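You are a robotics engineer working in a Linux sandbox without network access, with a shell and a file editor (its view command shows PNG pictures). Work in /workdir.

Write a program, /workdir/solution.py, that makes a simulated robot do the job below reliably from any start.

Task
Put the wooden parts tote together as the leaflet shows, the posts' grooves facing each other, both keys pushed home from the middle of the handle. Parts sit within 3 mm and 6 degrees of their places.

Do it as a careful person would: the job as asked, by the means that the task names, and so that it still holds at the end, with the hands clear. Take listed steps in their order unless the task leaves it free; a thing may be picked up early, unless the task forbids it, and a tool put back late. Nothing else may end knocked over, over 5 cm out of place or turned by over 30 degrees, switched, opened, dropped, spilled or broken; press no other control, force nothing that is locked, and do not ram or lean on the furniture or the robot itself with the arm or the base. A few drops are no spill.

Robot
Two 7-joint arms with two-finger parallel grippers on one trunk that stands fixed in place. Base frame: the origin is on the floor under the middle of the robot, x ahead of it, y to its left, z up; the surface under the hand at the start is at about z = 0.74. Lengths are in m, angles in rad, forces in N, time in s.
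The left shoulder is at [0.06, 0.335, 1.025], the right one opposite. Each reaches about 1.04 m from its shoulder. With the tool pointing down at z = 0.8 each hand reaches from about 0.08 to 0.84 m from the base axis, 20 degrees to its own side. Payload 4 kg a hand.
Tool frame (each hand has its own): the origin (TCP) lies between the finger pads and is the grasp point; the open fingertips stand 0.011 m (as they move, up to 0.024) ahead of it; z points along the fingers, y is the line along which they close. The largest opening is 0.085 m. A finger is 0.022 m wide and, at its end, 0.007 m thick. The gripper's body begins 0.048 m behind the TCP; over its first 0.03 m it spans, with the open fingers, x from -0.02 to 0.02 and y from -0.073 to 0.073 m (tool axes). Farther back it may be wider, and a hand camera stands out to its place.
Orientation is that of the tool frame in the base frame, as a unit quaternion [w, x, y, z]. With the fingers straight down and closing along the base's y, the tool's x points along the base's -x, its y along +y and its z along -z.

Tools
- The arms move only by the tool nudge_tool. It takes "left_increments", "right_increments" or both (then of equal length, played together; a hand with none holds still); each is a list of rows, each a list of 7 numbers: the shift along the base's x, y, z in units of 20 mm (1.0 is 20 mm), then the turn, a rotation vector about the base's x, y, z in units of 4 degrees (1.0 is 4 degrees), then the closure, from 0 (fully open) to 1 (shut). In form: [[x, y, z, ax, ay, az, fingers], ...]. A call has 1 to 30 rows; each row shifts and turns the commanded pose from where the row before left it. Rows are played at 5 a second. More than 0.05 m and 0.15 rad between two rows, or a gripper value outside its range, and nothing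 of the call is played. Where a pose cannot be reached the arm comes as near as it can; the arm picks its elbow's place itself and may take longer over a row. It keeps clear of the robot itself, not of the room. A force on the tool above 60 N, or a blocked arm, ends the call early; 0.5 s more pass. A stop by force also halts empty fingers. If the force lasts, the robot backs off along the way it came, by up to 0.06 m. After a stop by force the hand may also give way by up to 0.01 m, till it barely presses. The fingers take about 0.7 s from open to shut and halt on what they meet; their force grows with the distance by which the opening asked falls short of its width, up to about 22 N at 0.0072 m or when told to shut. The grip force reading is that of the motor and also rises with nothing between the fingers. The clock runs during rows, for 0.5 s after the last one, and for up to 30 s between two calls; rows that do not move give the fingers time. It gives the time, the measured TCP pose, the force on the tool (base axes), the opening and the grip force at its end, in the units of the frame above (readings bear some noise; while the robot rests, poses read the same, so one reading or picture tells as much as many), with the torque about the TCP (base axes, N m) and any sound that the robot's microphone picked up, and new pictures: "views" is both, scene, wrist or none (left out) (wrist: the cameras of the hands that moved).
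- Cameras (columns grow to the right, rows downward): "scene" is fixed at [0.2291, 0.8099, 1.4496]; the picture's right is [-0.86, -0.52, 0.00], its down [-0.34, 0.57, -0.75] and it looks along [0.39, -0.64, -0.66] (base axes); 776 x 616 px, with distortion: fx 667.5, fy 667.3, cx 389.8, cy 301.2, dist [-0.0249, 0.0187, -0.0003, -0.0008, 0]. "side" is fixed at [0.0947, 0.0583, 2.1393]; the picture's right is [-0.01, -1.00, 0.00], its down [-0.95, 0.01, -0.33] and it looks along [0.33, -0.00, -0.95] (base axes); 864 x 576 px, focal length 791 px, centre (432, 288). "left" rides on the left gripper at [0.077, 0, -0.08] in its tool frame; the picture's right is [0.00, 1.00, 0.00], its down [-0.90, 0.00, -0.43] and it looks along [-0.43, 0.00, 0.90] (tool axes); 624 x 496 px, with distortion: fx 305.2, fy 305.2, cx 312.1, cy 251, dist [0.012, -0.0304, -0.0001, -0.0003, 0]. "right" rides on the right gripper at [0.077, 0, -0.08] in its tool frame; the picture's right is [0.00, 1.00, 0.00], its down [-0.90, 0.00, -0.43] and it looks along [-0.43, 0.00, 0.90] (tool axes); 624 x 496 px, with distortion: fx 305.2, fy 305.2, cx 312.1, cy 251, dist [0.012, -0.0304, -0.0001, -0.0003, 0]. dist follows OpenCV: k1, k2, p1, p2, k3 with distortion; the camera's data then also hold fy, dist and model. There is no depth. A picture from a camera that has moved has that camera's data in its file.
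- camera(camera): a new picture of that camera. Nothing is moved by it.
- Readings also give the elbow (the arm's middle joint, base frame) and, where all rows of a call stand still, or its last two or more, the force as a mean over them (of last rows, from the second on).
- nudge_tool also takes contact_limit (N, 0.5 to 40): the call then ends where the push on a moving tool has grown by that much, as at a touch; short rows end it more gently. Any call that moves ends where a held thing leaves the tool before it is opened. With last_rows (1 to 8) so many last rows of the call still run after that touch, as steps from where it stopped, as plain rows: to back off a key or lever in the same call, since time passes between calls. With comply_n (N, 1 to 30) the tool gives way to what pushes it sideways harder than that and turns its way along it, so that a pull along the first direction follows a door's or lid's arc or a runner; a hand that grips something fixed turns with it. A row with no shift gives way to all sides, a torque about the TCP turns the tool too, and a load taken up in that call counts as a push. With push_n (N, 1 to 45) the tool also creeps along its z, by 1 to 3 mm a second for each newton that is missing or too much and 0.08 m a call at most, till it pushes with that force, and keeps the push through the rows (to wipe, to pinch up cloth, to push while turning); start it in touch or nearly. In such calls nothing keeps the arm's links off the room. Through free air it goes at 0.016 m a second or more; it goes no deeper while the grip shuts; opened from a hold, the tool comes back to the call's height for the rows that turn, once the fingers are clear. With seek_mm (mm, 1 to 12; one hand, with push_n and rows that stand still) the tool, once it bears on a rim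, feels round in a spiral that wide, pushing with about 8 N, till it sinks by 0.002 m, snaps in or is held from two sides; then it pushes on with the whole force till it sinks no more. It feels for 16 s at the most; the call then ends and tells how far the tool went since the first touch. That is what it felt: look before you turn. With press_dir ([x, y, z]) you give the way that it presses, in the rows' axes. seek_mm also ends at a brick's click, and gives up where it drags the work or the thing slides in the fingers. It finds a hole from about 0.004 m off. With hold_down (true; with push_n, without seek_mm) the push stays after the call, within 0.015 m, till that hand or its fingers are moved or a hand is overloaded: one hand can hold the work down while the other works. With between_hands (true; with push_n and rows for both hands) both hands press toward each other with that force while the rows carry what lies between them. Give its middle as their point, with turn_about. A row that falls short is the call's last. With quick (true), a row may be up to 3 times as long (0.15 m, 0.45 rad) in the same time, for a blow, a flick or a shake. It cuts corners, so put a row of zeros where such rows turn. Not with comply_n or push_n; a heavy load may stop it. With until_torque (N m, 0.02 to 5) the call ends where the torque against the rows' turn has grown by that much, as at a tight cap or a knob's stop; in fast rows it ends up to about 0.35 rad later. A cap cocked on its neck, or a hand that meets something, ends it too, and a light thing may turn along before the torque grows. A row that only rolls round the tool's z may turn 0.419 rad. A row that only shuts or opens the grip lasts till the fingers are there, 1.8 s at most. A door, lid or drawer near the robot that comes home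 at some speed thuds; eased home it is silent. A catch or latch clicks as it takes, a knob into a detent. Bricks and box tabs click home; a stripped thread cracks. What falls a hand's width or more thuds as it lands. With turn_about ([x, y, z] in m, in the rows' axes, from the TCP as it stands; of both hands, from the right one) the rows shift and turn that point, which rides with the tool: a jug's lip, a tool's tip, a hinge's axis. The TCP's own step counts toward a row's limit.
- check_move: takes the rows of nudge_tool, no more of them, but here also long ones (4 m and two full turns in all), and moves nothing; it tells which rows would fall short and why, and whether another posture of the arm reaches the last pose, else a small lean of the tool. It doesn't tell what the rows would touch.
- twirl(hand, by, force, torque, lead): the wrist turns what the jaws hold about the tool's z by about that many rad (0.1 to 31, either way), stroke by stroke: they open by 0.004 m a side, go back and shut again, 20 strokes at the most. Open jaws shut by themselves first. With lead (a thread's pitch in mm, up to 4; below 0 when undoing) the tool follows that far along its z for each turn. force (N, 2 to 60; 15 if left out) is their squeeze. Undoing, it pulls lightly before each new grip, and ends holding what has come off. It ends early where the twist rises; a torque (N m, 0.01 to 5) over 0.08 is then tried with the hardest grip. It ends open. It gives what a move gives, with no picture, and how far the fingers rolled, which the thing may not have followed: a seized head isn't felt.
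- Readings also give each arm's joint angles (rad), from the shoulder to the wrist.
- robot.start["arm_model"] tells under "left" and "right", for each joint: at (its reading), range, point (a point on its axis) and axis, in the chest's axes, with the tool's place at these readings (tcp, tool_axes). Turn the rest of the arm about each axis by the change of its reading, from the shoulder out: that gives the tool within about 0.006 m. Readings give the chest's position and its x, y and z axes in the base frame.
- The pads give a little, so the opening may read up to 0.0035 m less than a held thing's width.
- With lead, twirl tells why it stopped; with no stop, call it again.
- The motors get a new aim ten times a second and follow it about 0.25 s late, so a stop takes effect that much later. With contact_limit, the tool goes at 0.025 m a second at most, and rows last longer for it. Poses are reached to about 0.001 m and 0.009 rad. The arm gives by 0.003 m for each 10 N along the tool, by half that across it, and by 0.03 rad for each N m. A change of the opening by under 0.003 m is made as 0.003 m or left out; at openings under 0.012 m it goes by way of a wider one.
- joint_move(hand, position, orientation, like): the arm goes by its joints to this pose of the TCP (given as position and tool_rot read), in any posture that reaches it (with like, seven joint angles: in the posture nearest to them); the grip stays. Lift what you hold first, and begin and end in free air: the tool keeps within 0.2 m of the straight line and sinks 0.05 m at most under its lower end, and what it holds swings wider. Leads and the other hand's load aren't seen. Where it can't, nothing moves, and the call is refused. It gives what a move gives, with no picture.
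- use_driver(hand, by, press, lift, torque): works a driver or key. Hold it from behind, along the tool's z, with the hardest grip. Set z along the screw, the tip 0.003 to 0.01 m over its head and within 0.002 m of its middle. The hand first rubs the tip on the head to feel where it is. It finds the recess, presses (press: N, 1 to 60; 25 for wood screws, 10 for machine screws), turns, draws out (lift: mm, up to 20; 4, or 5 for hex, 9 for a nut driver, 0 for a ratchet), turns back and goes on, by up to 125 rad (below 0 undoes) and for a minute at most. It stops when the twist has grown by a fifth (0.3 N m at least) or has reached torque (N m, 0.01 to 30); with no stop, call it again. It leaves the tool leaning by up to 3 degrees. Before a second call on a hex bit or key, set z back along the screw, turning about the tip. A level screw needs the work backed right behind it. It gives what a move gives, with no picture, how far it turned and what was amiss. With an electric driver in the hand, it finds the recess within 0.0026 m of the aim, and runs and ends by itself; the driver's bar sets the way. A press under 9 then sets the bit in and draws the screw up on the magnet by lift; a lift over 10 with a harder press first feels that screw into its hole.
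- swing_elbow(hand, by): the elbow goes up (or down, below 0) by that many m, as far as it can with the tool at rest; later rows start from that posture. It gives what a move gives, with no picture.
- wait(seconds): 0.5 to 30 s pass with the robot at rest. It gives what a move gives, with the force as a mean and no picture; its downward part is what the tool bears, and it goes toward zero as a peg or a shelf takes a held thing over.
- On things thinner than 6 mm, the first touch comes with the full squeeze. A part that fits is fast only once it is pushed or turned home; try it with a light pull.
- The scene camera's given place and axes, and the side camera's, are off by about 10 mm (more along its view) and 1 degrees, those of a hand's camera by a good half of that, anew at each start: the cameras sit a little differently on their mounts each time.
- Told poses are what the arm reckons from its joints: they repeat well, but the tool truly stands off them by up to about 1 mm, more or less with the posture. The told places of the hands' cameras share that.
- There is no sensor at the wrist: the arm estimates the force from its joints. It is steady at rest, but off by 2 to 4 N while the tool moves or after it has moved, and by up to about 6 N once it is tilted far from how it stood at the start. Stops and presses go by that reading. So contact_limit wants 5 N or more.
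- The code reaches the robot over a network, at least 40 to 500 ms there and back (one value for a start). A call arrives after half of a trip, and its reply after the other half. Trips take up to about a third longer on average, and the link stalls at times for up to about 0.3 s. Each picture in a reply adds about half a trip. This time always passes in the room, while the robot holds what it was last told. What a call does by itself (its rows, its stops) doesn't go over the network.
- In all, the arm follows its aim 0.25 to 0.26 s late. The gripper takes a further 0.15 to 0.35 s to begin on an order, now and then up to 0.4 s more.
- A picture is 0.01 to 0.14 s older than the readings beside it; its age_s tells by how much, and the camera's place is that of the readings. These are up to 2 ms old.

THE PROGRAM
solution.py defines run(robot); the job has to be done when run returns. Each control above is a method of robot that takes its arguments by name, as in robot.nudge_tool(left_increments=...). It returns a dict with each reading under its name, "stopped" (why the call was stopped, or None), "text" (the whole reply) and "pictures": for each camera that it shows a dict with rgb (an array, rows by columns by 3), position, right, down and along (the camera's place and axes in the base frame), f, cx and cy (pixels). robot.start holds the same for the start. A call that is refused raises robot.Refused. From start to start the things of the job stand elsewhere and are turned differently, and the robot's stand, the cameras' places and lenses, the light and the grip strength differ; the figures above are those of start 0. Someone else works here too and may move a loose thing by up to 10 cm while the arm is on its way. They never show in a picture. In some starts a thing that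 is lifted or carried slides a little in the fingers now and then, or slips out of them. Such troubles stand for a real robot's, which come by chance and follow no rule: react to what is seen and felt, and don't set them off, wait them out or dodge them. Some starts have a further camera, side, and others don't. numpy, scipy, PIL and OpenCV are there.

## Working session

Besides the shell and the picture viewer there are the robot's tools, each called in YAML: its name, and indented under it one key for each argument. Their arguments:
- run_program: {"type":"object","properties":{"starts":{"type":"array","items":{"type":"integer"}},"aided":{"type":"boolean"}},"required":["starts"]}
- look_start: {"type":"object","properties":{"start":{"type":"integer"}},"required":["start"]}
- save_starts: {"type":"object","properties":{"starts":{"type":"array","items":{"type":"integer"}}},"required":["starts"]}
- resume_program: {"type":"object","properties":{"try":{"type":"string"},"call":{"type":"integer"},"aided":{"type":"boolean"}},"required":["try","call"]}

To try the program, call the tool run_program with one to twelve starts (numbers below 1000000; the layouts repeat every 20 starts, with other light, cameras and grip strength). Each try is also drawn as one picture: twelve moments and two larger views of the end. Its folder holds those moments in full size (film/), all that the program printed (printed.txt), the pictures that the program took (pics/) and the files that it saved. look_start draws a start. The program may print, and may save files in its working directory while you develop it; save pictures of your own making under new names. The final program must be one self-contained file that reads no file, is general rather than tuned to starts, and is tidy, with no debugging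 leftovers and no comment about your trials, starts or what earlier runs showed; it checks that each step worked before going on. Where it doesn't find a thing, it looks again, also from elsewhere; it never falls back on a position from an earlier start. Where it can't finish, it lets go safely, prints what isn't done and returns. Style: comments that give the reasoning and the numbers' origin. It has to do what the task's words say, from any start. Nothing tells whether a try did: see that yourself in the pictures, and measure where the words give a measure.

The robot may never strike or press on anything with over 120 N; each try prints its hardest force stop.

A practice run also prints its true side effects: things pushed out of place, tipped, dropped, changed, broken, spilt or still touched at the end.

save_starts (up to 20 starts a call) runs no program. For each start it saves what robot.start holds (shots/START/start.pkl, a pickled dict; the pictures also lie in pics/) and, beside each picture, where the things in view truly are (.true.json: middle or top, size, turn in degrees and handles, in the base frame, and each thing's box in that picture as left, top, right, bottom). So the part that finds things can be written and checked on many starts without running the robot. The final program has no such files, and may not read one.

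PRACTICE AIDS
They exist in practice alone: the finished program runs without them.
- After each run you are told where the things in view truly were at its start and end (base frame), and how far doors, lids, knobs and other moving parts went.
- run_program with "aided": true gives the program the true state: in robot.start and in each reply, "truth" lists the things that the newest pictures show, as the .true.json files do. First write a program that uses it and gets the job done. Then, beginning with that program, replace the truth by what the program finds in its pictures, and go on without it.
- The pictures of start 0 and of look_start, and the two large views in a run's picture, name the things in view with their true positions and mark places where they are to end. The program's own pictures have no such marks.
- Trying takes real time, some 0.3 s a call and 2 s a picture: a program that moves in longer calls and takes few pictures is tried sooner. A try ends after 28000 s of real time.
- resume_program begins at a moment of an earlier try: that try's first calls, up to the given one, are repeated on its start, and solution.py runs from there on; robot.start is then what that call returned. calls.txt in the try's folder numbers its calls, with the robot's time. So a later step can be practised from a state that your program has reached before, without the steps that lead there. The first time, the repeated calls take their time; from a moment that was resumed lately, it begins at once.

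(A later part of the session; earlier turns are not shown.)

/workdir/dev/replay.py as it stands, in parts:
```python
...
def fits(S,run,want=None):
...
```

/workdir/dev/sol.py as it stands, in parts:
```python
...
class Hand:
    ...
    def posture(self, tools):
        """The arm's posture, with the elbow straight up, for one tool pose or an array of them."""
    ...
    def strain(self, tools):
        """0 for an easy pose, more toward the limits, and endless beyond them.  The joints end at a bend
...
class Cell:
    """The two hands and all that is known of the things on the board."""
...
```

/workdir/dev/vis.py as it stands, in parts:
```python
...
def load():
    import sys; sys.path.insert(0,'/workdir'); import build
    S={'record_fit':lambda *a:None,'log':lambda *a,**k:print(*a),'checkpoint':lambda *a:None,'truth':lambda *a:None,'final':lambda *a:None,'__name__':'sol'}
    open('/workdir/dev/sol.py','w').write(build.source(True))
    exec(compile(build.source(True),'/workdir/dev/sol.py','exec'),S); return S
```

View /workdir/v/a.png

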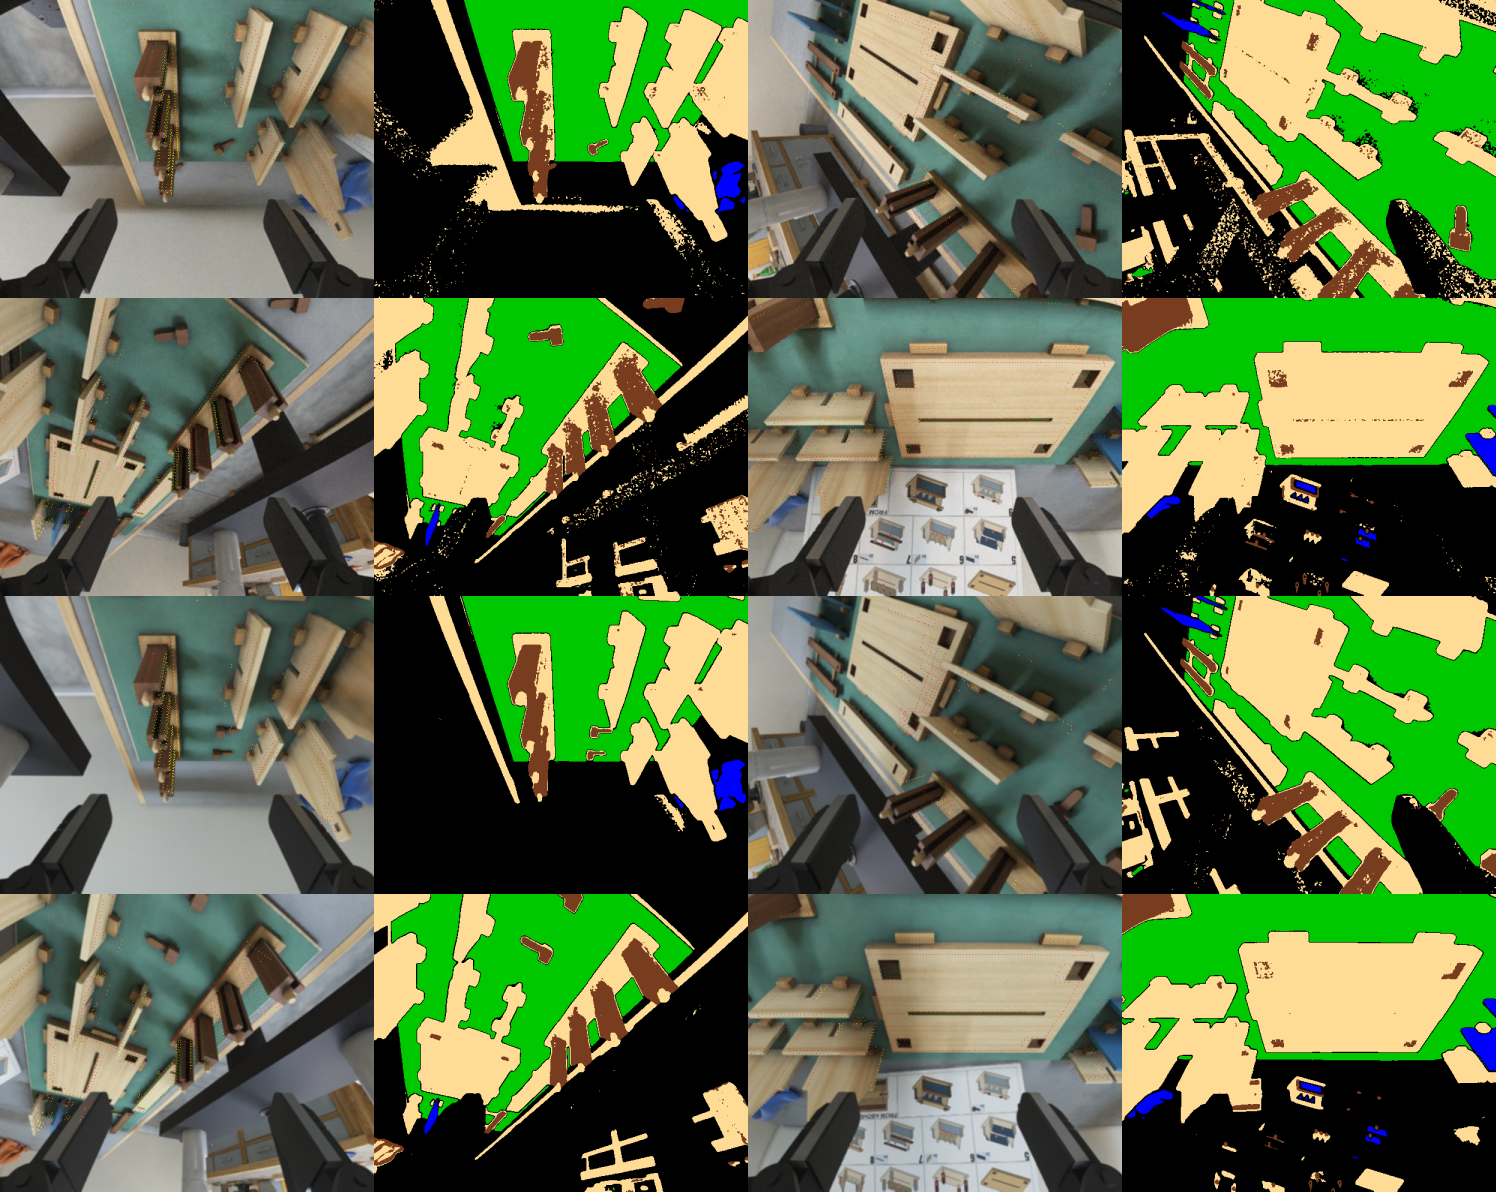

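```bash
cd /workdir && sed -n '1,14p;68,125p' runs/015_start50/log.txt | cut -c1-150; cat runs/015_start50/printed.txt | head -5; tail -5 runs/015_start50/calls.txt
```

```text
   1    2.9    raised elbow right 77 swivel 57 18
   1    2.9 DROPS {3, 4, 6, 13, 15}
   2    4.5    play right 3  err [-0.2  0.2  0.5] 0.29 F [ 0.7 -0.5 -1.5] gap 85.3 swivel 21 roll -154 
   3    5.8    raised elbow right 11 swivel 21 19
   4    7.3    play right 3  err [ 0.6 -0.1 -0. ] 0.26 F [-1.2  0.6 -1.7] gap 85.3 swivel 20 roll -138 
   5    8.7    raised elbow right 11 swivel 20 18
   6   10.7    play right 4  err [ 0.4 -0.3 -1. ] 0.36 F [ 0.  -0.2 -2.3] gap 85.3 swivel 18 roll -118 
   7   12.0    raised elbow right 9 swivel 18 18
   8   14.2    play right 6  err [ 0.1  0.2 -0.3] 0.49 F [1.4 0.1 0. ] gap 85.3 swivel 18 roll -94 
   9   15.5    raised elbow right 10 swivel 18 18
  10   17.9    play left 7  err [-0.1  0.2 -0.8] 0.28 F [ 1.2  0.1 -0.1] gap 85.3 swivel 4 roll 140 
  11   20.0    play left 6  err [ 0.2 -0.  -0.4] 0.23 F [ 0.  -0.7 -0.3] gap 85.3 swivel 4 roll 138 
  13   22.8    play left 5  err [ 0.4 -0.6  0.5] 0.1 F [0.6 0.5 1.9] gap 85.3 swivel 8 roll 111 
  14   24.7    play left 5  err [-0.2 -0.6 -0.4] 0.26 F [-0.8 -0.9 -0.3] gap 85.3 swivel 14 roll 78 
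  74  127.1    raised elbow right 81 swivel 48 40
  75  129.1    play right 5  err [-0.1 -0.4 -0.1] 0.23 F [ 2.1  0.1 -0.2] gap 85.3 swivel 45 roll -98 
  76  130.8    raised elbow right 76 swivel 45 31
  77  132.1    play right 2  err [ 0.  -0.6  0. ] 0.32 F [0.7 0.  0.3] gap 85.3 swivel 32 roll -103 
  78  133.8    raised elbow right 39 swivel 32 27
  79  133.8 view 696 818 [ 6.675 -8.952 -0.941 -0.012 -0.005  0.007]
  79  133.8 view 887 1027 [-2.095  0.43   3.827 -0.012 -0.001  0.006]
  79  133.8 view 302 754 [13.737 15.508 -9.424  0.014 -0.011  0.01 ]
  79  133.8 view 707 788 [17.398  1.43   3.166 -0.011 -0.005  0.005]
  79  133.8 view 531 571 [-5.15   6.14   5.184  0.001 -0.    -0.01 ]
  79  133.8 view 759 812 [ 6.676  9.221  8.488 -0.003 -0.001 -0.014]
  79  133.8 view 671 752 [11.594 -2.376  4.465 -0.006  0.001 -0.01 ]
  79  133.8 view 841 894 [-0.115 -6.723  6.349 -0.003  0.003 -0.012]
  79  133.8 kit [615.447 -29.332 754.103  -0.     -0.      0.002] ('left', array([ 0.18, -6.69, -3.19]), array([-0.19,  0.49,  0.49])) ('right', array
  79  133.8 arm slack [[-0.3  -0.05 -0.76 -0.06 -0.09  0.06]
 [-0.14 -0.31  0.34 -0.06  0.11  0.01]
 [ 0.64  0.37  0.42  0.07 -0.05 -0.05]
 [ 0.03  0.44  0.1   0.16 -0.1   0.07]
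 [-0.1  -0.53 -0.18 -0.02 -0.02 -0.16]
 [-0.39 -0.06  0.1  -0.15  0.03  0.05]
 [ 0.55  0.16  0.1  -0.    0.08 -0.03]]
  79  133.8   grooves [ 19.  48. -73.  -8.] 3
  79  133.8   grooves [ 23.  38.  -7. -18.] 0
  79  133.8   grooves [  4.  12. -31. -10.] 3
  79  133.8   grooves [  2.   4.  -8. -22.] 2
  80  142.8    raised elbow right 29 swivel 27 27
  81  145.3    play right 7  err [-17.  -14.7 -17.8] 1.33 F [-0.7 -0.2 -0.7] gap 85.3 swivel 71 roll -105 
  82  146.7    raised elbow right 134 swivel 71 65
  83  147.8    play right 2  err [-16.7 -14.2 -17.3] 1.22 F [ 0.3  0.2 -1.2] gap 85.3 swivel 68 roll -106 
  84  149.0    play left 1 {'contact_limit': 20} err [ 0.  0. -0.] 0.0 F [0.6 0.9 0.8] gap 85.3 swivel -3 roll 94 
  85  150.2    play right 1 {'contact_limit': 20} err [0.1 0.  0. ] 0.0 F [ 0.3  0.2 -1.2] gap 85.3 swivel 68 roll -106 
  86  152.0    play left 4  err [-0.4 -0.1 -0.1] 0.23 F [0.2 1.  0.3] gap 85.3 swivel -3 roll 95 
  87  153.2    raised elbow right 125 swivel 68 68
  88  155.5    play right 6  err [-0.6  0.5 -0.6] 0.35 F [-0.2 -0.9 -2. ] gap 85.3 swivel 65 roll -88 
  89  158.1    raised elbow right 112 swivel 65 24
  90  160.2    play right 5  err [-0.4 -0.8  0.4] 0.37 F [ 0.8 -0.2 -0.8] gap 85.3 swivel 25 roll -95 
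  91  161.8    raised elbow right 19 swivel 25 18
  92  163.9    play right 5  err [-0.5 -0.   0.2] 0.09 F [-0.6  1.4 -3. ] gap 85.3 swivel 17 roll -95 
  93  165.4    play right 3  err [ 0.   0.  -0.1] 0.24 F [ 1.3  0.7 -1.7] gap 85.3 swivel 17 roll -94 
  93  165.4 END real 132 cpu 9
Stopped: the right hand fell short.
Not set in: post, post, post, post, long divider, end panel, end panel, side panel, side panel, short divider, short divider, short divider, top rail, top rail, handle, key, key
89 158.1 s swing_elbow
90 160.2 s nudge_tool
91 161.8 s swing_elbow
92 163.9 s nudge_tool
93 165.4 s nudge_tool
```

```bash
cd /workdir && python3 - <<'E'
import pickle,numpy as np,glob
np.set_printoptions(suppress=True,precision=3,linewidth=200)
s=pickle.load(open(glob.glob('shots/10/start.pkl')[0],'rb'))
for h in('left','right'):
    m=s['arm_model'][h]
    for k,v in m.items(): print(h,k,np.array(v).round(3).tolist())
    print(s[h+'_position'],s[h+'_elbow'],s[h+'_joint angles'])
print([k for k in s])
E
for s in 41 42 44 45 48 52 53 57 58; do grep -E "fell short" runs/015_start$s/log.txt | head -3; done
```

```text
left at [0.439, 0.481, -0.285, 1.395, 0.136, 1.285, 2.41]
left range [[-3.054, 3.054], [-2.199, 2.199], [-3.054, 3.054], [0.035, 2.531], [-3.054, 3.054], [-2.042, 2.042], [-3.054, 3.054]]
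left point [[0.06, 0.33, -0.128], [0.062, 0.335, 0.0], [0.153, 0.299, 0.186], [0.237, 0.253, 0.374], [0.382, 0.114, 0.316], [0.457, 0.046, 0.286], [0.457, 0.046, 0.119]]
left axis [[0.0, 0.0, -1.0], [0.425, 0.905, 0.0], [0.419, -0.197, 0.886], [0.634, 0.763, -0.13], [0.714, -0.641, -0.282], [0.668, 0.744, -0.0], [0.0, -0.001, -1.0]]
 951 1397.0 TROUBLE the left hand fell short
 811 1503.5 TROUBLE the left hand fell short
 891 1311.9 TROUBLE the left hand fell short
 895 1316.5 TROUBLE the left hand fell short
 899 1322.0 TROUBLE the left hand fell shortTraceback (most recent call last):
  File "<stdin>", line 6, in <module>
numpy._core._exceptions._UFuncOutputCastingError: Cannot cast ufunc 'multiply' output from dtype('float64') to dtype('bool') with casting rule 'same_kind'
```

```bash
cd /workdir && sed -n '55,68p' runs/015_start50/log.txt | cut -c1-150; for p in "42 951" "53 811" "58 891"; do set -- $p; grep -B9 -A3 -E "^ *$2 .*fell short" runs/015_start$1/log.txt | cut -c1-150; echo; done; cd dev; cat st.py; cat mock.py | head -80
```

```text
  61  103.9    play right 5  err [-0.1 -0.1  0.3] 0.06 F [ 1.5  0.8 -1. ] gap 85.3 swivel 25 roll 82 
  62  105.6    raised elbow right 21 swivel 25 15
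  63  107.5    play right 5  err [-0.2 -0.3 -0.7] 0.34 F [ 0.3  1.3 -0.1] gap 85.3 swivel 28 roll 53 
  64  109.5    raised elbow right 28 swivel 28 13
  65  111.5    play right 5  err [-0.  -0.1 -0.5] 0.51 F [-0.8 -1.1 -2.1] gap 85.3 swivel 29 roll 23 
  66  113.4    raised elbow right 28 swivel 29 13
  67  115.5    play right 5  err [ 0.3 -0.3  0.5] 0.24 F [-2.4  2.3  0.2] gap 85.3 swivel 33 roll -2 
  68  117.1    raised elbow right 35 swivel 33 25
  69  119.1    play right 5  err [ 0.1 -0.5 -0.3] 0.24 F [-1.   1.4  0. ] gap 85.3 swivel 37 roll -26 
  70  120.3    raised elbow right 42 swivel 37 37
  71  122.3    play right 5  err [-0.4  0.4  0.7] 0.58 F [-1.5  0.   0.3] gap 85.3 swivel 45 roll -47 
  72  123.5    raised elbow right 66 swivel 45 45
  73  125.5    play right 5  err [ 0.1  0.5 -0.8] 0.41 F [-1.  -0.8 -0.9] gap 85.3 swivel 48 roll -68 
  74  127.1    raised elbow right 81 swivel 48 40
 942 1384.5    play left 5  err [-0.5  1.   0.7] 0.23 F [-0.5 -1.3 -0.4] gap 85.2 swivel 0 roll 26 
 943 1386.2    play left 5  err [-0.4 -0.   0.1] 0.28 F [-1.6  0.6 -1.6] gap 85.2 swivel 14 roll -25 
 944 1387.6    play left 4  err [0.3 0.3 0.2] 0.29 F [-0.5 -0.7 -0.1] gap 85.2 swivel 19 roll -37 
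 945 1389.1    raised elbow left 7 swivel 19 6
 946 1389.1   patches post [(46.0, 94.0, 18.0, 0.5), (43.0, -163.0, 14.0, 0.43), (68.0, -125.0, 3.0, 0.16)]
 947 1392.7    play left 6  err [ 0.3 -0.2 -0.3] 0.42 F [-1.3 -0.8 -1.5] gap 85.2 swivel 5 roll -50 
 949 1394.5    play left 5  err [ 0.1 -2.7  1.3] 0.17 F [-1.7 -4.5  1.8] gap 85.7 swivel 4 roll -52 
 950 1396.1    play left 5  err [-0.7 -1.7 14.5] 0.78 F [-4.2 -7.2 21.6] gap 85.7 swivel -1 roll -64 
 951 1397.0    play left 2  err [ 0.3  1.3 13.1] 0.89 F [-4.5 -4.3 38.8] gap 85.9 swivel -1 roll -64 
 951 1397.0 TROUBLE the left hand fell short
 952 1397.8    play left 1 {'contact_limit': 20} err [-0.3  0.2 -0.3] 0.19 F [-4.2 -4.2 40.8] gap 85.9 swivel -1 roll -64 
 953 1399.4    play right 1 {'contact_limit': 20} err [-0.2 -0.3  0.2] 0.0 F [-0.3  0.1  0.6] gap 85.2 swivel 3 roll -102 
 954 1401.0    play left 5  err [  0.6   2.2 -29.5] 1.88 F [-1.1 -2.1 -0.3] gap 85.2 swivel -3 roll -35 

 802 1490.0    play left 5  err [0.1 0.2 0.3] 0.24 F [-1.4 -1.3 -0.1] gap 85.3 swivel 14 roll -75 
 803 1491.8    play left 4  err [ 0.3 -0.6  0.3] 0.2 F [-1.4 -1.1 -0.2] gap 85.3 swivel 15 roll -68 
 804 1491.8   patches post [(50.0, 89.0, 18.0, 0.49), (-120.0, 79.0, -0.0, 0.28)]
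 805 1495.3    play left 7  err [1.5 6.3 1.5] 0.46 F [ 0.4 10.9  5. ] gap 85.3 swivel 15 roll -71 
 806 1496.7    play left 2  err [0.6 5.  0.4] 0.89 F [ 0.6 17.   7.5] gap 85.5 swivel 15 roll -71 
 807 1498.0    play left 2  err [0.6 3.8 1.1] 0.4 F [-0.5 23.   8.2] gap 85.5 swivel 15 roll -71 
 808 1499.4    play left 2  err [0.7 3.4 0.4] 0.44 F [-2.  27.4 10.6] gap 85.5 swivel 15 roll -71 
 810 1502.2    play left 5  err [ -2.1 -12.2  -3. ] 1.2 F [ 2.6 10.2  2.1] gap 85.5 swivel 10 roll -48 
 811 1503.5    play left 2  err [-1.4 -7.1  0. ] 0.97 F [ 0.8 -0.5 -0.2] gap 85.3 swivel 10 roll -48 
 811 1503.5 TROUBLE the left hand fell short
 812 1504.6    play left 1 {'contact_limit': 20} err [0.2 0.3 0. ] 0.11 F [ 0.9 -0.4 -0.1] gap 85.3 swivel 10 roll -48 
 813 1505.7    play right 1 {'contact_limit': 20} err [ 0. -0.  0.] 0.0 F [-0.9 -0.1 -0.1] gap 18.1 swivel -2 roll -99 
 814 1507.8    play left 5  err [ 0.3 -0.1  0.2] 0.42 F [ 0.1 -0.7 -0.3] gap 85.3 swivel 9 roll -58 

left_contact_force: [2.3, 4.2, 1.5]
left_moment: [0.12, 0.15, 0.49]
left_finger_gap: 0.0856
left_finger_force: 0.1
left_joint angles: [0.48, 0.679, 0.07, 1.349, 0.093, 1.484, 1.169]
left_elbow: [0.2969, 0.212, 1.3519]
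right_position: [0.5102, -0.3501, 1.0697]
right_tool_rot: [0.001, 0.707, 0.707, -
 891 1311.9    play left 2  err [10.3 26.3  6. ] 4.13 F [2.3 4.2 1.5] gap 85.6 swivel 2 roll 66 stopped in row 2 (left hand): the arm was blocked (han
 891 1311.9 TROUBLE the left hand fell short
 892 1312.8    play left 1 {'contact_limit': 20} err [-0.1  0.3  0. ] 0.88 F [2.3 6.9 3. ] gap 85.6 swivel 2 roll 66 
 893 1313.5    play right 1 {'contact_limit': 20} err [-0.   0.   0.1] 0.0 F [ 3.9 -0.3  0.8] gap 85.3 swivel 8 roll -86 
 894 1315.6    play left 7  err [ 9.1  6.8 30.6] 3.37 F [ 8.9 12.3 50.1] gap 77.5 swivel 5 roll 49 

"""loads a saved state"""
import pickle,zlib,io,numpy as np
def state(S,path):
    class U(pickle.Unpickler):
        def persistent_load(s,p):
            if p[0]=='pic': return dict(p[2],rgb=np.zeros(p[3],np.uint8))
            if p[0]=='g': return S[p[1].replace('_Job','Job')]
    return U(io.BytesIO(zlib.decompress(open('/workdir/runs/'+path,'rb').read()))).load()
"""kinematic-only mock: checks the planner on all layouts"""
import vis,starts,sys,time,numpy as np
from scipy.spatial.transform import Rotation
S=vis.load(); globals().update({k:v for k,v in S.items() if k[:2]!='__'})
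LEVEL=int(sys.argv[1])
S['log']=lambda *a,level=1: print(*a) if (level<=LEVEL or (LEVEL==0 and a[0] in('PLAN','HANDOVER','TROUBLE'))) else None
class _D(dict):
    def __missing__(s,k): return 0
S['_N']=[0,0,_D()]
class Mock:
    class Refused(Exception): pass
    def __init__(s,start): s.start=start; s.r={k:v for k,v in start.items()}; s.rows=0; s.calls=0; s.pics=0
    def upd(s,h,T):
        s.r[h+'_position']=T[:3,3]/1000; x,y,z,w=Rotation.from_matrix(T[:3,:3]).as_quat(); s.r[h+'_tool_rot']=[w,x,y,z]
        s.r[h+'_elbow']=s.hand(h).posture(T).elbow/1000
    def hand(s,h): return s.job.hands[h=='right']
    def nudge_tool(s,**k):
        s.calls+=1
        for h in('left','right'):
            if h+'_increments' in k:
                T=s.hand(h).tool.copy()
                for r in k[h+'_increments']:
                    assert np.linalg.norm(r[:3])<=2.5 and np.linalg.norm(r[3:6])*4<=8.59
                    T[:3,3]+=np.array(r[:3])*20; T[:3,:3]=Rotation.from_rotvec(np.array(r[3:6])*4,degrees=True).as_matrix()@T[:3,:3]; s.rows+=1
                s.upd(h,T); s.r[h+"_finger_gap"]=max((1-r[6])*.0852,.019*any(t.started and not t.part for t in s.job.seats)) if r[6]<1 else s.width/1000
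        return s.r
    def swing_elbow(s,hand,by): s.upd(hand,s.hand(hand).tool); return s.r
    def camera(s,camera): s.pics+=1; return s.start
S['fit']=lambda views,things,*a,**k:{t:Support(10,10) for t in things}
S['vote']=lambda *a:(np.zeros(6),0)
Cell.calibrate=lambda self,views:print('views',len(views)) if len(views)<8 else None
S['read_grooves']=lambda *a:False
S['borne_out']=lambda *a:1
Cell.audit=lambda *a:None
close0=Job.close_on
def close_on(self,take,tool): self.robot.width=take.grasp.width; return close0(self,take,tool)
Job.close_on=close_on
def search(self,kind,spots):
    k=self.robot.keys.pop(0); c=np.array(k['centre'])*1000
    pose=shift(*c)@turn(Z,k['yaw']-90)@turn(Y,k['tilt'])@shift(0,-6.3,-7.9)
    self.look_round(c-(0,0,8),38,4)
    part=Thing(KEY,self.kit,Link(inv(self.kit.pose)@pose,LOOSE_PLAY)); self.parts.append(part); return part
Job.search=search
if __name__=='__main__':
  for i in map(int,sys.argv[2:]):
    s,k,keys=starts.load(i); m=Mock(s); m.keys=keys; job=m.job=Job(m); job.rough_board=lambda:shift(*k,754); t=time.time()
    for p,y in zip(job.parts,(-90,0,-90,180)): p.own.home=p.own.home@turn(Z,y)
    try: job.build(); job.withdraw(); res='ok'
    except (Trouble,Impasse) as e:
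        import traceback,pickle; res='FAIL '+str(e)+' '+' '.join(f.name for f in traceback.extract_tb(e.__traceback__))
    print('start',i,k,res,'calls',m.calls,'rows',m.rows,'pics',m.pics,'cpu',round(time.time()-t),flush=True)
```

```bash
cd /workdir/dev; cat > c2.py <<'E'
import vis,replay,numpy as np,sys,pickle,starts
S=vis.load(); globals().update({k:v for k,v in S.items() if k[:2]!='__'})
class R: pass
r=R(); r.start=starts.load(10)[0]; c=Cell(r)
L=[o for k,o in replay.fits(S,'015_start50',lambda k:k<80)][:8]
for i,(views,things,reaches,only) in enumerate(L):
    h=c.hands[i>=4]; T=views[0].links[0].home; p=h.posture(T)
    print(h.name,T[:3,3].round(),T[:3,2].round(2),{k:np.round(v).tolist() for k,v in p._asdict().items()},round(float(h.strain(T)),2))
E
python3 c2.py; cd ..; sed -n '40,54p' runs/015_start50/log.txt | cut -c1-130; grep -h "raised elbow" runs/01[45]*/log.txt | awk '{a=$8<0?-$8:$8; b=$9<0?-$9:$9; if (b>28) print $5,$8,$9}' | sort | uniq -c | sort -k3,3n | awk '{printf "%s:%s>%s ",$2,$3,$4}'
```

```text
left [510. 226. 971.] [ 0.04  0.02 -1.  ] {'elbow': [223.0, 292.0, 1411.0], 'wrist': [499.0, 219.0, 1280.0], 'span': 519.0, 'bearing': -15.0, 'lean': 23.0, 'twist': 2.0, 'bend': 64.0, 'roll': 135.0} 0.12
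left [544. 175. 936.] [ 0.19 -0.33 -0.93] {'elbow': [233.0, 311.0, 1408.0], 'wrist': [485.0, 276.0, 1223.0], 'span': 471.0, 'bearing': -8.0, 'lean': 24.0, 'twist': -26.0, 'bend': 43.0, 'roll': -111.0} 0.0
left [582. 268. 956.] [-0.33 -0.2  -0.92] {'elbow': [376.0, 332.0, 1305.0], 'wrist': [684.0, 329.0, 1243.0], 'span': 659.0, 'bearing': -1.0, 'lean': 48.0, 'twist': -12.0, 'bend': 98.0, 'roll': -30.0} 0.03
left [646.  94. 934.] [-0.13 -0.42 -0.9 ] {'elbow': [386.0, 277.0, 1286.0], 'wrist': [687.0, 224.0, 1212.0], 'span': 662.0, 'bearing': -10.0, 'lean': 52.0, 'twist': -26.0, 'bend': 81.0, 'roll': 52.0} 0.0
right [ 520. -296.  971.] [ 0.   -0.05 -1.  ] {'elbow': [234.0, -315.0, 1409.0], 'wrist': [519.0, -281.0, 1281.0], 'span': 526.0, 'bearing': 7.0, 'lean': 24.0, 'twist': -3.0, 'bend': 66.0, 'roll': -82.0} 0.0
right [ 531. -133.  935.] [ 0.3  -0.32 -0.9 ] {'elbow': [232.0, -198.0, 1385.0], 'wrist': [436.0, -33.0, 1213.0], 'span': 516.0, 'bearing': 39.0, 'lean': 31.0, 'twist': -31.0, 'bend': 59.0, 'roll': 52.0} 0.0
right [ 520. -320.  971.] [ 0.    0.05 -1.  ] {'elbow': [233.0, -335.0, 1409.0], 'wrist': [520.0, -334.0, 1281.0], 'span': 525.0, 'bearing': 0.0, 'lean': 24.0, 'twist': 3.0, 'bend': 66.0, 'roll': 89.0} 0.0
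right [548. -98. 936.] [ 0.38  0.   -0.92] {'elbow': [214.0, -237.0, 1405.0], 'wrist': [430.0, -99.0, 1223.0], 'span': 480.0, 'bearing': 33.0, 'lean': 25.0, 'twist': -20.0, 'bend': 37.0, 'roll': -133.0} 0.12
  43   73.9    play right 3  err [-0.1  0.2 -0.2] 0.32 F [0.4 0.2 1.3] gap 85.3 swivel 19 roll -67 
  44   75.5    raised elbow right 14 swivel 19 16
  46   78.2    play right 5  err [-0.   0.5  0.6] 0.25 F [ 1.   1.  -1.1] gap 85.3 swivel 19 roll -32 
  47   79.7    raised elbow right 14 swivel 19 15
  48   81.8    play right 5  err [-0.1  1.   0.9] 0.22 F [0.2 0.4 0.1] gap 85.3 swivel 17 roll 25 
  49   84.5    play right 6  err [ 0.3 -3.1  0.3] 0.52 F [-0.1 -1.4  0.1] gap 85.3 swivel 69 roll 83 
  50   85.8    raised elbow right 155 swivel 69 67
  52   87.8    raised elbow right 149 swivel 67 67
  53   89.8    play right 5  err [-0.   0.   0.3] 0.31 F [ 0.8  1.  -0.8] gap 85.3 swivel 63 roll 94 
  54   91.8    raised elbow right 127 swivel 63 36
  55   93.8    play right 5  err [-0.6  0.  -0.4] 0.47 F [-0.9  1.1 -1.4] gap 85.3 swivel 34 roll 95 
  56   95.8    raised elbow right 39 swivel 34 15
  57   97.8    play right 5  err [ 0.2 -0.  -0.1] 0.47 F [-0.6  0.6 -0.1] gap 85.3 swivel 21 roll 103 
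  58   99.5    raised elbow right 16 swivel 21 15
  59  101.1    play right 3  err [ 0.  -0.2 -0. ] 0.19 F [ 0.7 -0.6  0.4] gap 85.3 swivel 15 roll 102 
right:-146>-36 right:-61>-44 right:-61>-61 right:-57>-57 right:-49>-49 right:-47>-40 right:-46>-46 right:-44>-40 left:-42>-43 right:-42>-31 right:-41>-30 right:-40>-33 right:-40>-39 right:-40>-40 right:-39>-34 right:-39>-39 right:-33>-33 right:-32>-32 right:-31>-31 right:28>29 left:29>29 right:29>29 left:30>29 right:37>37 left:40>39 right:45>31 right:45>45 right:48>40 right:63>36 right:67>67 right:68>68 right:69>67 right:71>65 
```

```bash
cd /workdir && python3 - <<'E'
import pickle,numpy as np,glob
for f in sorted(glob.glob('shots/*/start.pkl'),key=lambda f:int(f.split('/')[1])):
    s=pickle.load(open(f,'rb'))
    print(f.split('/')[1],*[np.degrees(s[h+'_joint angles']).round().astype(int).tolist() for h in('left','right')], np.round(s['right_position'],2).tolist())
E
for s in 014_start30 015_start50; do head -3 runs/$s/log.txt | cut -c1-100; done
```

```text
0 [2, 31, -33, 75, 17, 79, 145] [-36, 33, -75, 87, 32, 85, 141] [0.47, -0.27, 1.05]
1 [20, 24, -20, 77, 8, 80, 140] [45, 21, 76, 91, -20, 85, -147] [0.44, -0.4, 1.08]
2 [41, 21, -7, 81, 3, 78, 132] [19, 30, 57, 82, -25, 81, -143] [0.52, -0.45, 1.03]
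3 [18, 36, -24, 55, 14, 91, 142] [28, 24, 53, 89, -19, 77, -153] [0.49, -0.39, 1.03]
4 [35, 42, 0, 41, 0, 97, 144] [22, 14, 54, 92, -11, 80, -146] [0.42, -0.46, 1.06]
5 [21, 24, -19, 75, 8, 83, 140] [35, 18, 59, 96, -16, 75, -153] [0.45, -0.39, 1.03]
6 [6, 18, -30, 82, 9, 82, 144] [-28, 16, -43, 86, 11, 83, 165] [0.45, -0.3, 1.08]
7 [53, 25, 5, 77, -2, 77, 132] [-13, 27, 30, 79, -13, 78, -136] [0.47, -0.59, 1.03]
8 [23, 36, -16, 52, 9, 93, 145] [38, 29, 71, 86, -27, 84, -146] [0.49, -0.38, 1.05]
9 [26, 29, -16, 79, 8, 73, 137] [20, 33, 54, 81, -27, 80, -145] [0.54, -0.43, 1.01]
10 [25, 28, -16, 80, 8, 74, 138] [25, 12, 58, 91, -10, 83, -146] [0.41, -0.47, 1.09]
11 [50, 20, 8, 84, -3, 77, 138] [37, 29, 79, 91, -29, 84, -137] [0.47, -0.42, 1.04]
12 [12, 36, -31, 62, 17, 86, 140] [-46, 31, -83, 85, 31, 91, 144] [0.45, -0.3, 1.09]
13 [26, 20, -25, 82, 8, 80, 129] [50, 16, 79, 92, -16, 85, -150] [0.42, -0.4, 1.09]
14 [41, 19, -5, 86, 2, 75, 134] [40, 24, 62, 96, -22, 74, -153] [0.47, -0.36, 1.01]
15 [14, 21, -24, 74, 8, 87, 142] [31, 27, 54, 85, -22, 80, -156] [0.52, -0.36, 1.03]
16 [12, 36, -28, 68, 16, 80, 141] [38, 30, 80, 94, -30, 81, -135] [0.46, -0.42, 1.02]
17 [34, 42, -4, 40, 3, 98, 144] [34, 19, 69, 89, -17, 84, -144] [0.44, -0.44, 1.08]
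18 [15, 35, -26, 60, 15, 88, 142] [-41, 39, -69, 84, 37, 82, 150] [0.52, -0.35, 1.0]
19 [6, 23, -35, 82, 13, 79, 138] [123, -31, 92, 97, 32, 83, 145] [0.44, -0.32, 1.05]
   1    2.4    raised elbow right 27 swivel -32 -18
   2    3.2    raised elbow right 9 swivel -18 -18
   3    5.4    play right 7  err [ 0.  -0.4 -0.5] 0.19 F [2.3 1.2 1.1] gap 85.1 swivel -13 roll 119 
   1    2.9    raised elbow right 77 swivel 57 18
   1    2.9 DROPS {3, 4, 6, 13, 15}
   2    4.5    play right 3  err [-0.2  0.2  0.5] 0.29 F [ 0.7 -0.5 -1.5] gap 85.3 swivel 21 roll -1
```

save_starts:
  starts: [50]

```text
shots/50: start.pkl, pics/000_scene.true.json, pics/000_right.true.json, pics/000_left.true.json, pics/000_side.true.json
```

```bash
cd /workdir && python3 - <<'E'
import pickle,numpy as np,glob
s=pickle.load(open('shots/50/start.pkl','rb'))
print(*[np.degrees(s[h+'_joint angles']).round().astype(int).tolist() for h in('left','right')], np.round(s['right_position'],2).tolist(), s['right_elbow'])
for h in('left','right'):
    m=s['arm_model'][h]
    for k,v in m.items(): print(h,k,v)
E
grep -h -m1 "raised elbow right" runs/01[45]*/log.txt | awk '{printf "%s>%s ",$8,$9}'; for r in runs/01[45]*; do echo -n "$r: $(grep -c 'raised elbow right' $r/log.txt)/$(grep -c 'play right' $r/log.txt) max "; grep "play right" $r/log.txt | sed 's/.*swivel \(-\?[0-9]*\).*/\1/' | sort -n | sed -n '1p;$p' | tr '\n' ' '; echo; done
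```

```text
[37, 43, 3, 35, -3, 102, 145] [118, -37, 76, 90, 36, 98, 141] [0.42, -0.34, 1.1] [0.184, -0.5429, 1.3659]
left at [0.64455, 0.75782, 0.06091, 0.61069, -0.04381, 1.77535, 2.52985]
left range [[-3.05433, 3.05433], [-2.19911, 2.19911], [-3.05433, 3.05433], [0.03491, 2.53073], [-3.05433, 3.05433], [-2.04204, 2.04204], [-3.05433, 3.05433]]
left point [[0.06, 0.33, -0.1284], [0.0632, 0.3343, 0.0], [0.1827, 0.2525, 0.1528], [0.2947, 0.1604, 0.3053], [0.4585, 0.0383, 0.3471], [0.5435, -0.0212, 0.3684], [0.5431, -0.0213, 0.201]]
left axis [[0.0, 0.0, -1.0], [0.6009, 0.7994, 0.0], [0.5495, -0.413, 0.7263], [0.5644, 0.8244, 0.0418], [0.8034, -0.5603, 0.2015], [0.5722, 0.8201, -0.0011], [-0.002, 0.0001, -1.0]]
left slides [False, False, False, False, False, False, False]
left tcp [0.5428, -0.0213, 0.0589]
left tool_axes [[-1.0, -0.0026, 0.002], [-0.0026, 1.0, 0.0001], [-0.002, 0.0001, -1.0]]
right at [2.05547, -0.63862, 1.33151, 1.57621, 0.6264, 1.70536, 2.46039]
right range [[-3.05433, 3.05433], [-2.19911, 2.19911], [-3.05433, 3.05433], [0.03491, 2.53073], [-3.05433, 3.05433], [-2.04204, 2.04204], [-3.05433, 3.05433]]
right point [[0.06, -0.33, -0.1284], [0.0648, -0.3275, 0.0], [0.1288, -0.4355, 0.1689], [0.1836, -0.5428, 0.3415], [0.3403, -0.409, 0.3737], [0.4217, -0.3428, 0.3883], [0.4222, -0.3426, 0.2208]]
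right axis [[0.0, 0.0, 1.0], [-0.8848, -0.466, 0.0], [-0.2778, 0.5274, -0.8029], [-0.5732, 0.5797, 0.5791], [-0.7694, -0.624, -0.1369], [-0.6297, 0.7768, -0.0019], [-0.0033, -0.0003, 1.0]]
right slides [False, False, False, False, False, False, False]
right tcp [0.4226, -0.3426, 0.0788]
right tool_axes [[-1.0, 0.0, -0.0033], [0.0, 1.0, 0.0003], [0.0033, 0.0003, -1.0]]
-34>-18 -32>-17 19>3 -23>-19 -19>-19 -33>-19 -44>-17 -32>-18 -21>-17 50>3 -44>-18 45>19 -32>-17 -30>-1 -26>-18 -27>-19 -26>-19 -31>-17 -22>-18 57>18 -44>-17 -25>-20 -23>-19 27>5 runs/014_start20: 35/317 max -37 44 
runs/014_start23: 13/315 max -25 27 
runs/014_start24: 22/295 max -146 64 
runs/014_start25: 64/337 max -61 24 
runs/014_start27: 13/353 max -50 34 
runs/014_start28: 23/340 max -40 28 
runs/014_start29: 19/276 max -80 62 
runs/014_start30: 22/366 max -37 45 
runs/014_start31: 13/598 max -28 30 
runs/014_start32: 3/80 max -32 19 
runs/014_start37: 66/352 max -61 25 
runs/014_start39: 28/187 max -77 31 
runs/015_start40: 3/32 max -14 19 
runs/015_start41: 19/481 max -24 22 
runs/015_start42: 51/1292 max -26 53 
runs/015_start44: 15/525 max -29 27 
runs/015_start45: 18/337 max -39 45 
runs/015_start48: 22/398 max -32 25 
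runs/015_start49: 1/33 max -17 15 
runs/015_start50: 28/29 max 15 71 
runs/015_start52: 27/747 max -37 24 
runs/015_start53: 22/623 max -35 32 
runs/015_start57: 69/1065 max -28 25 
runs/015_start58: 32/694 max -27 33 
```

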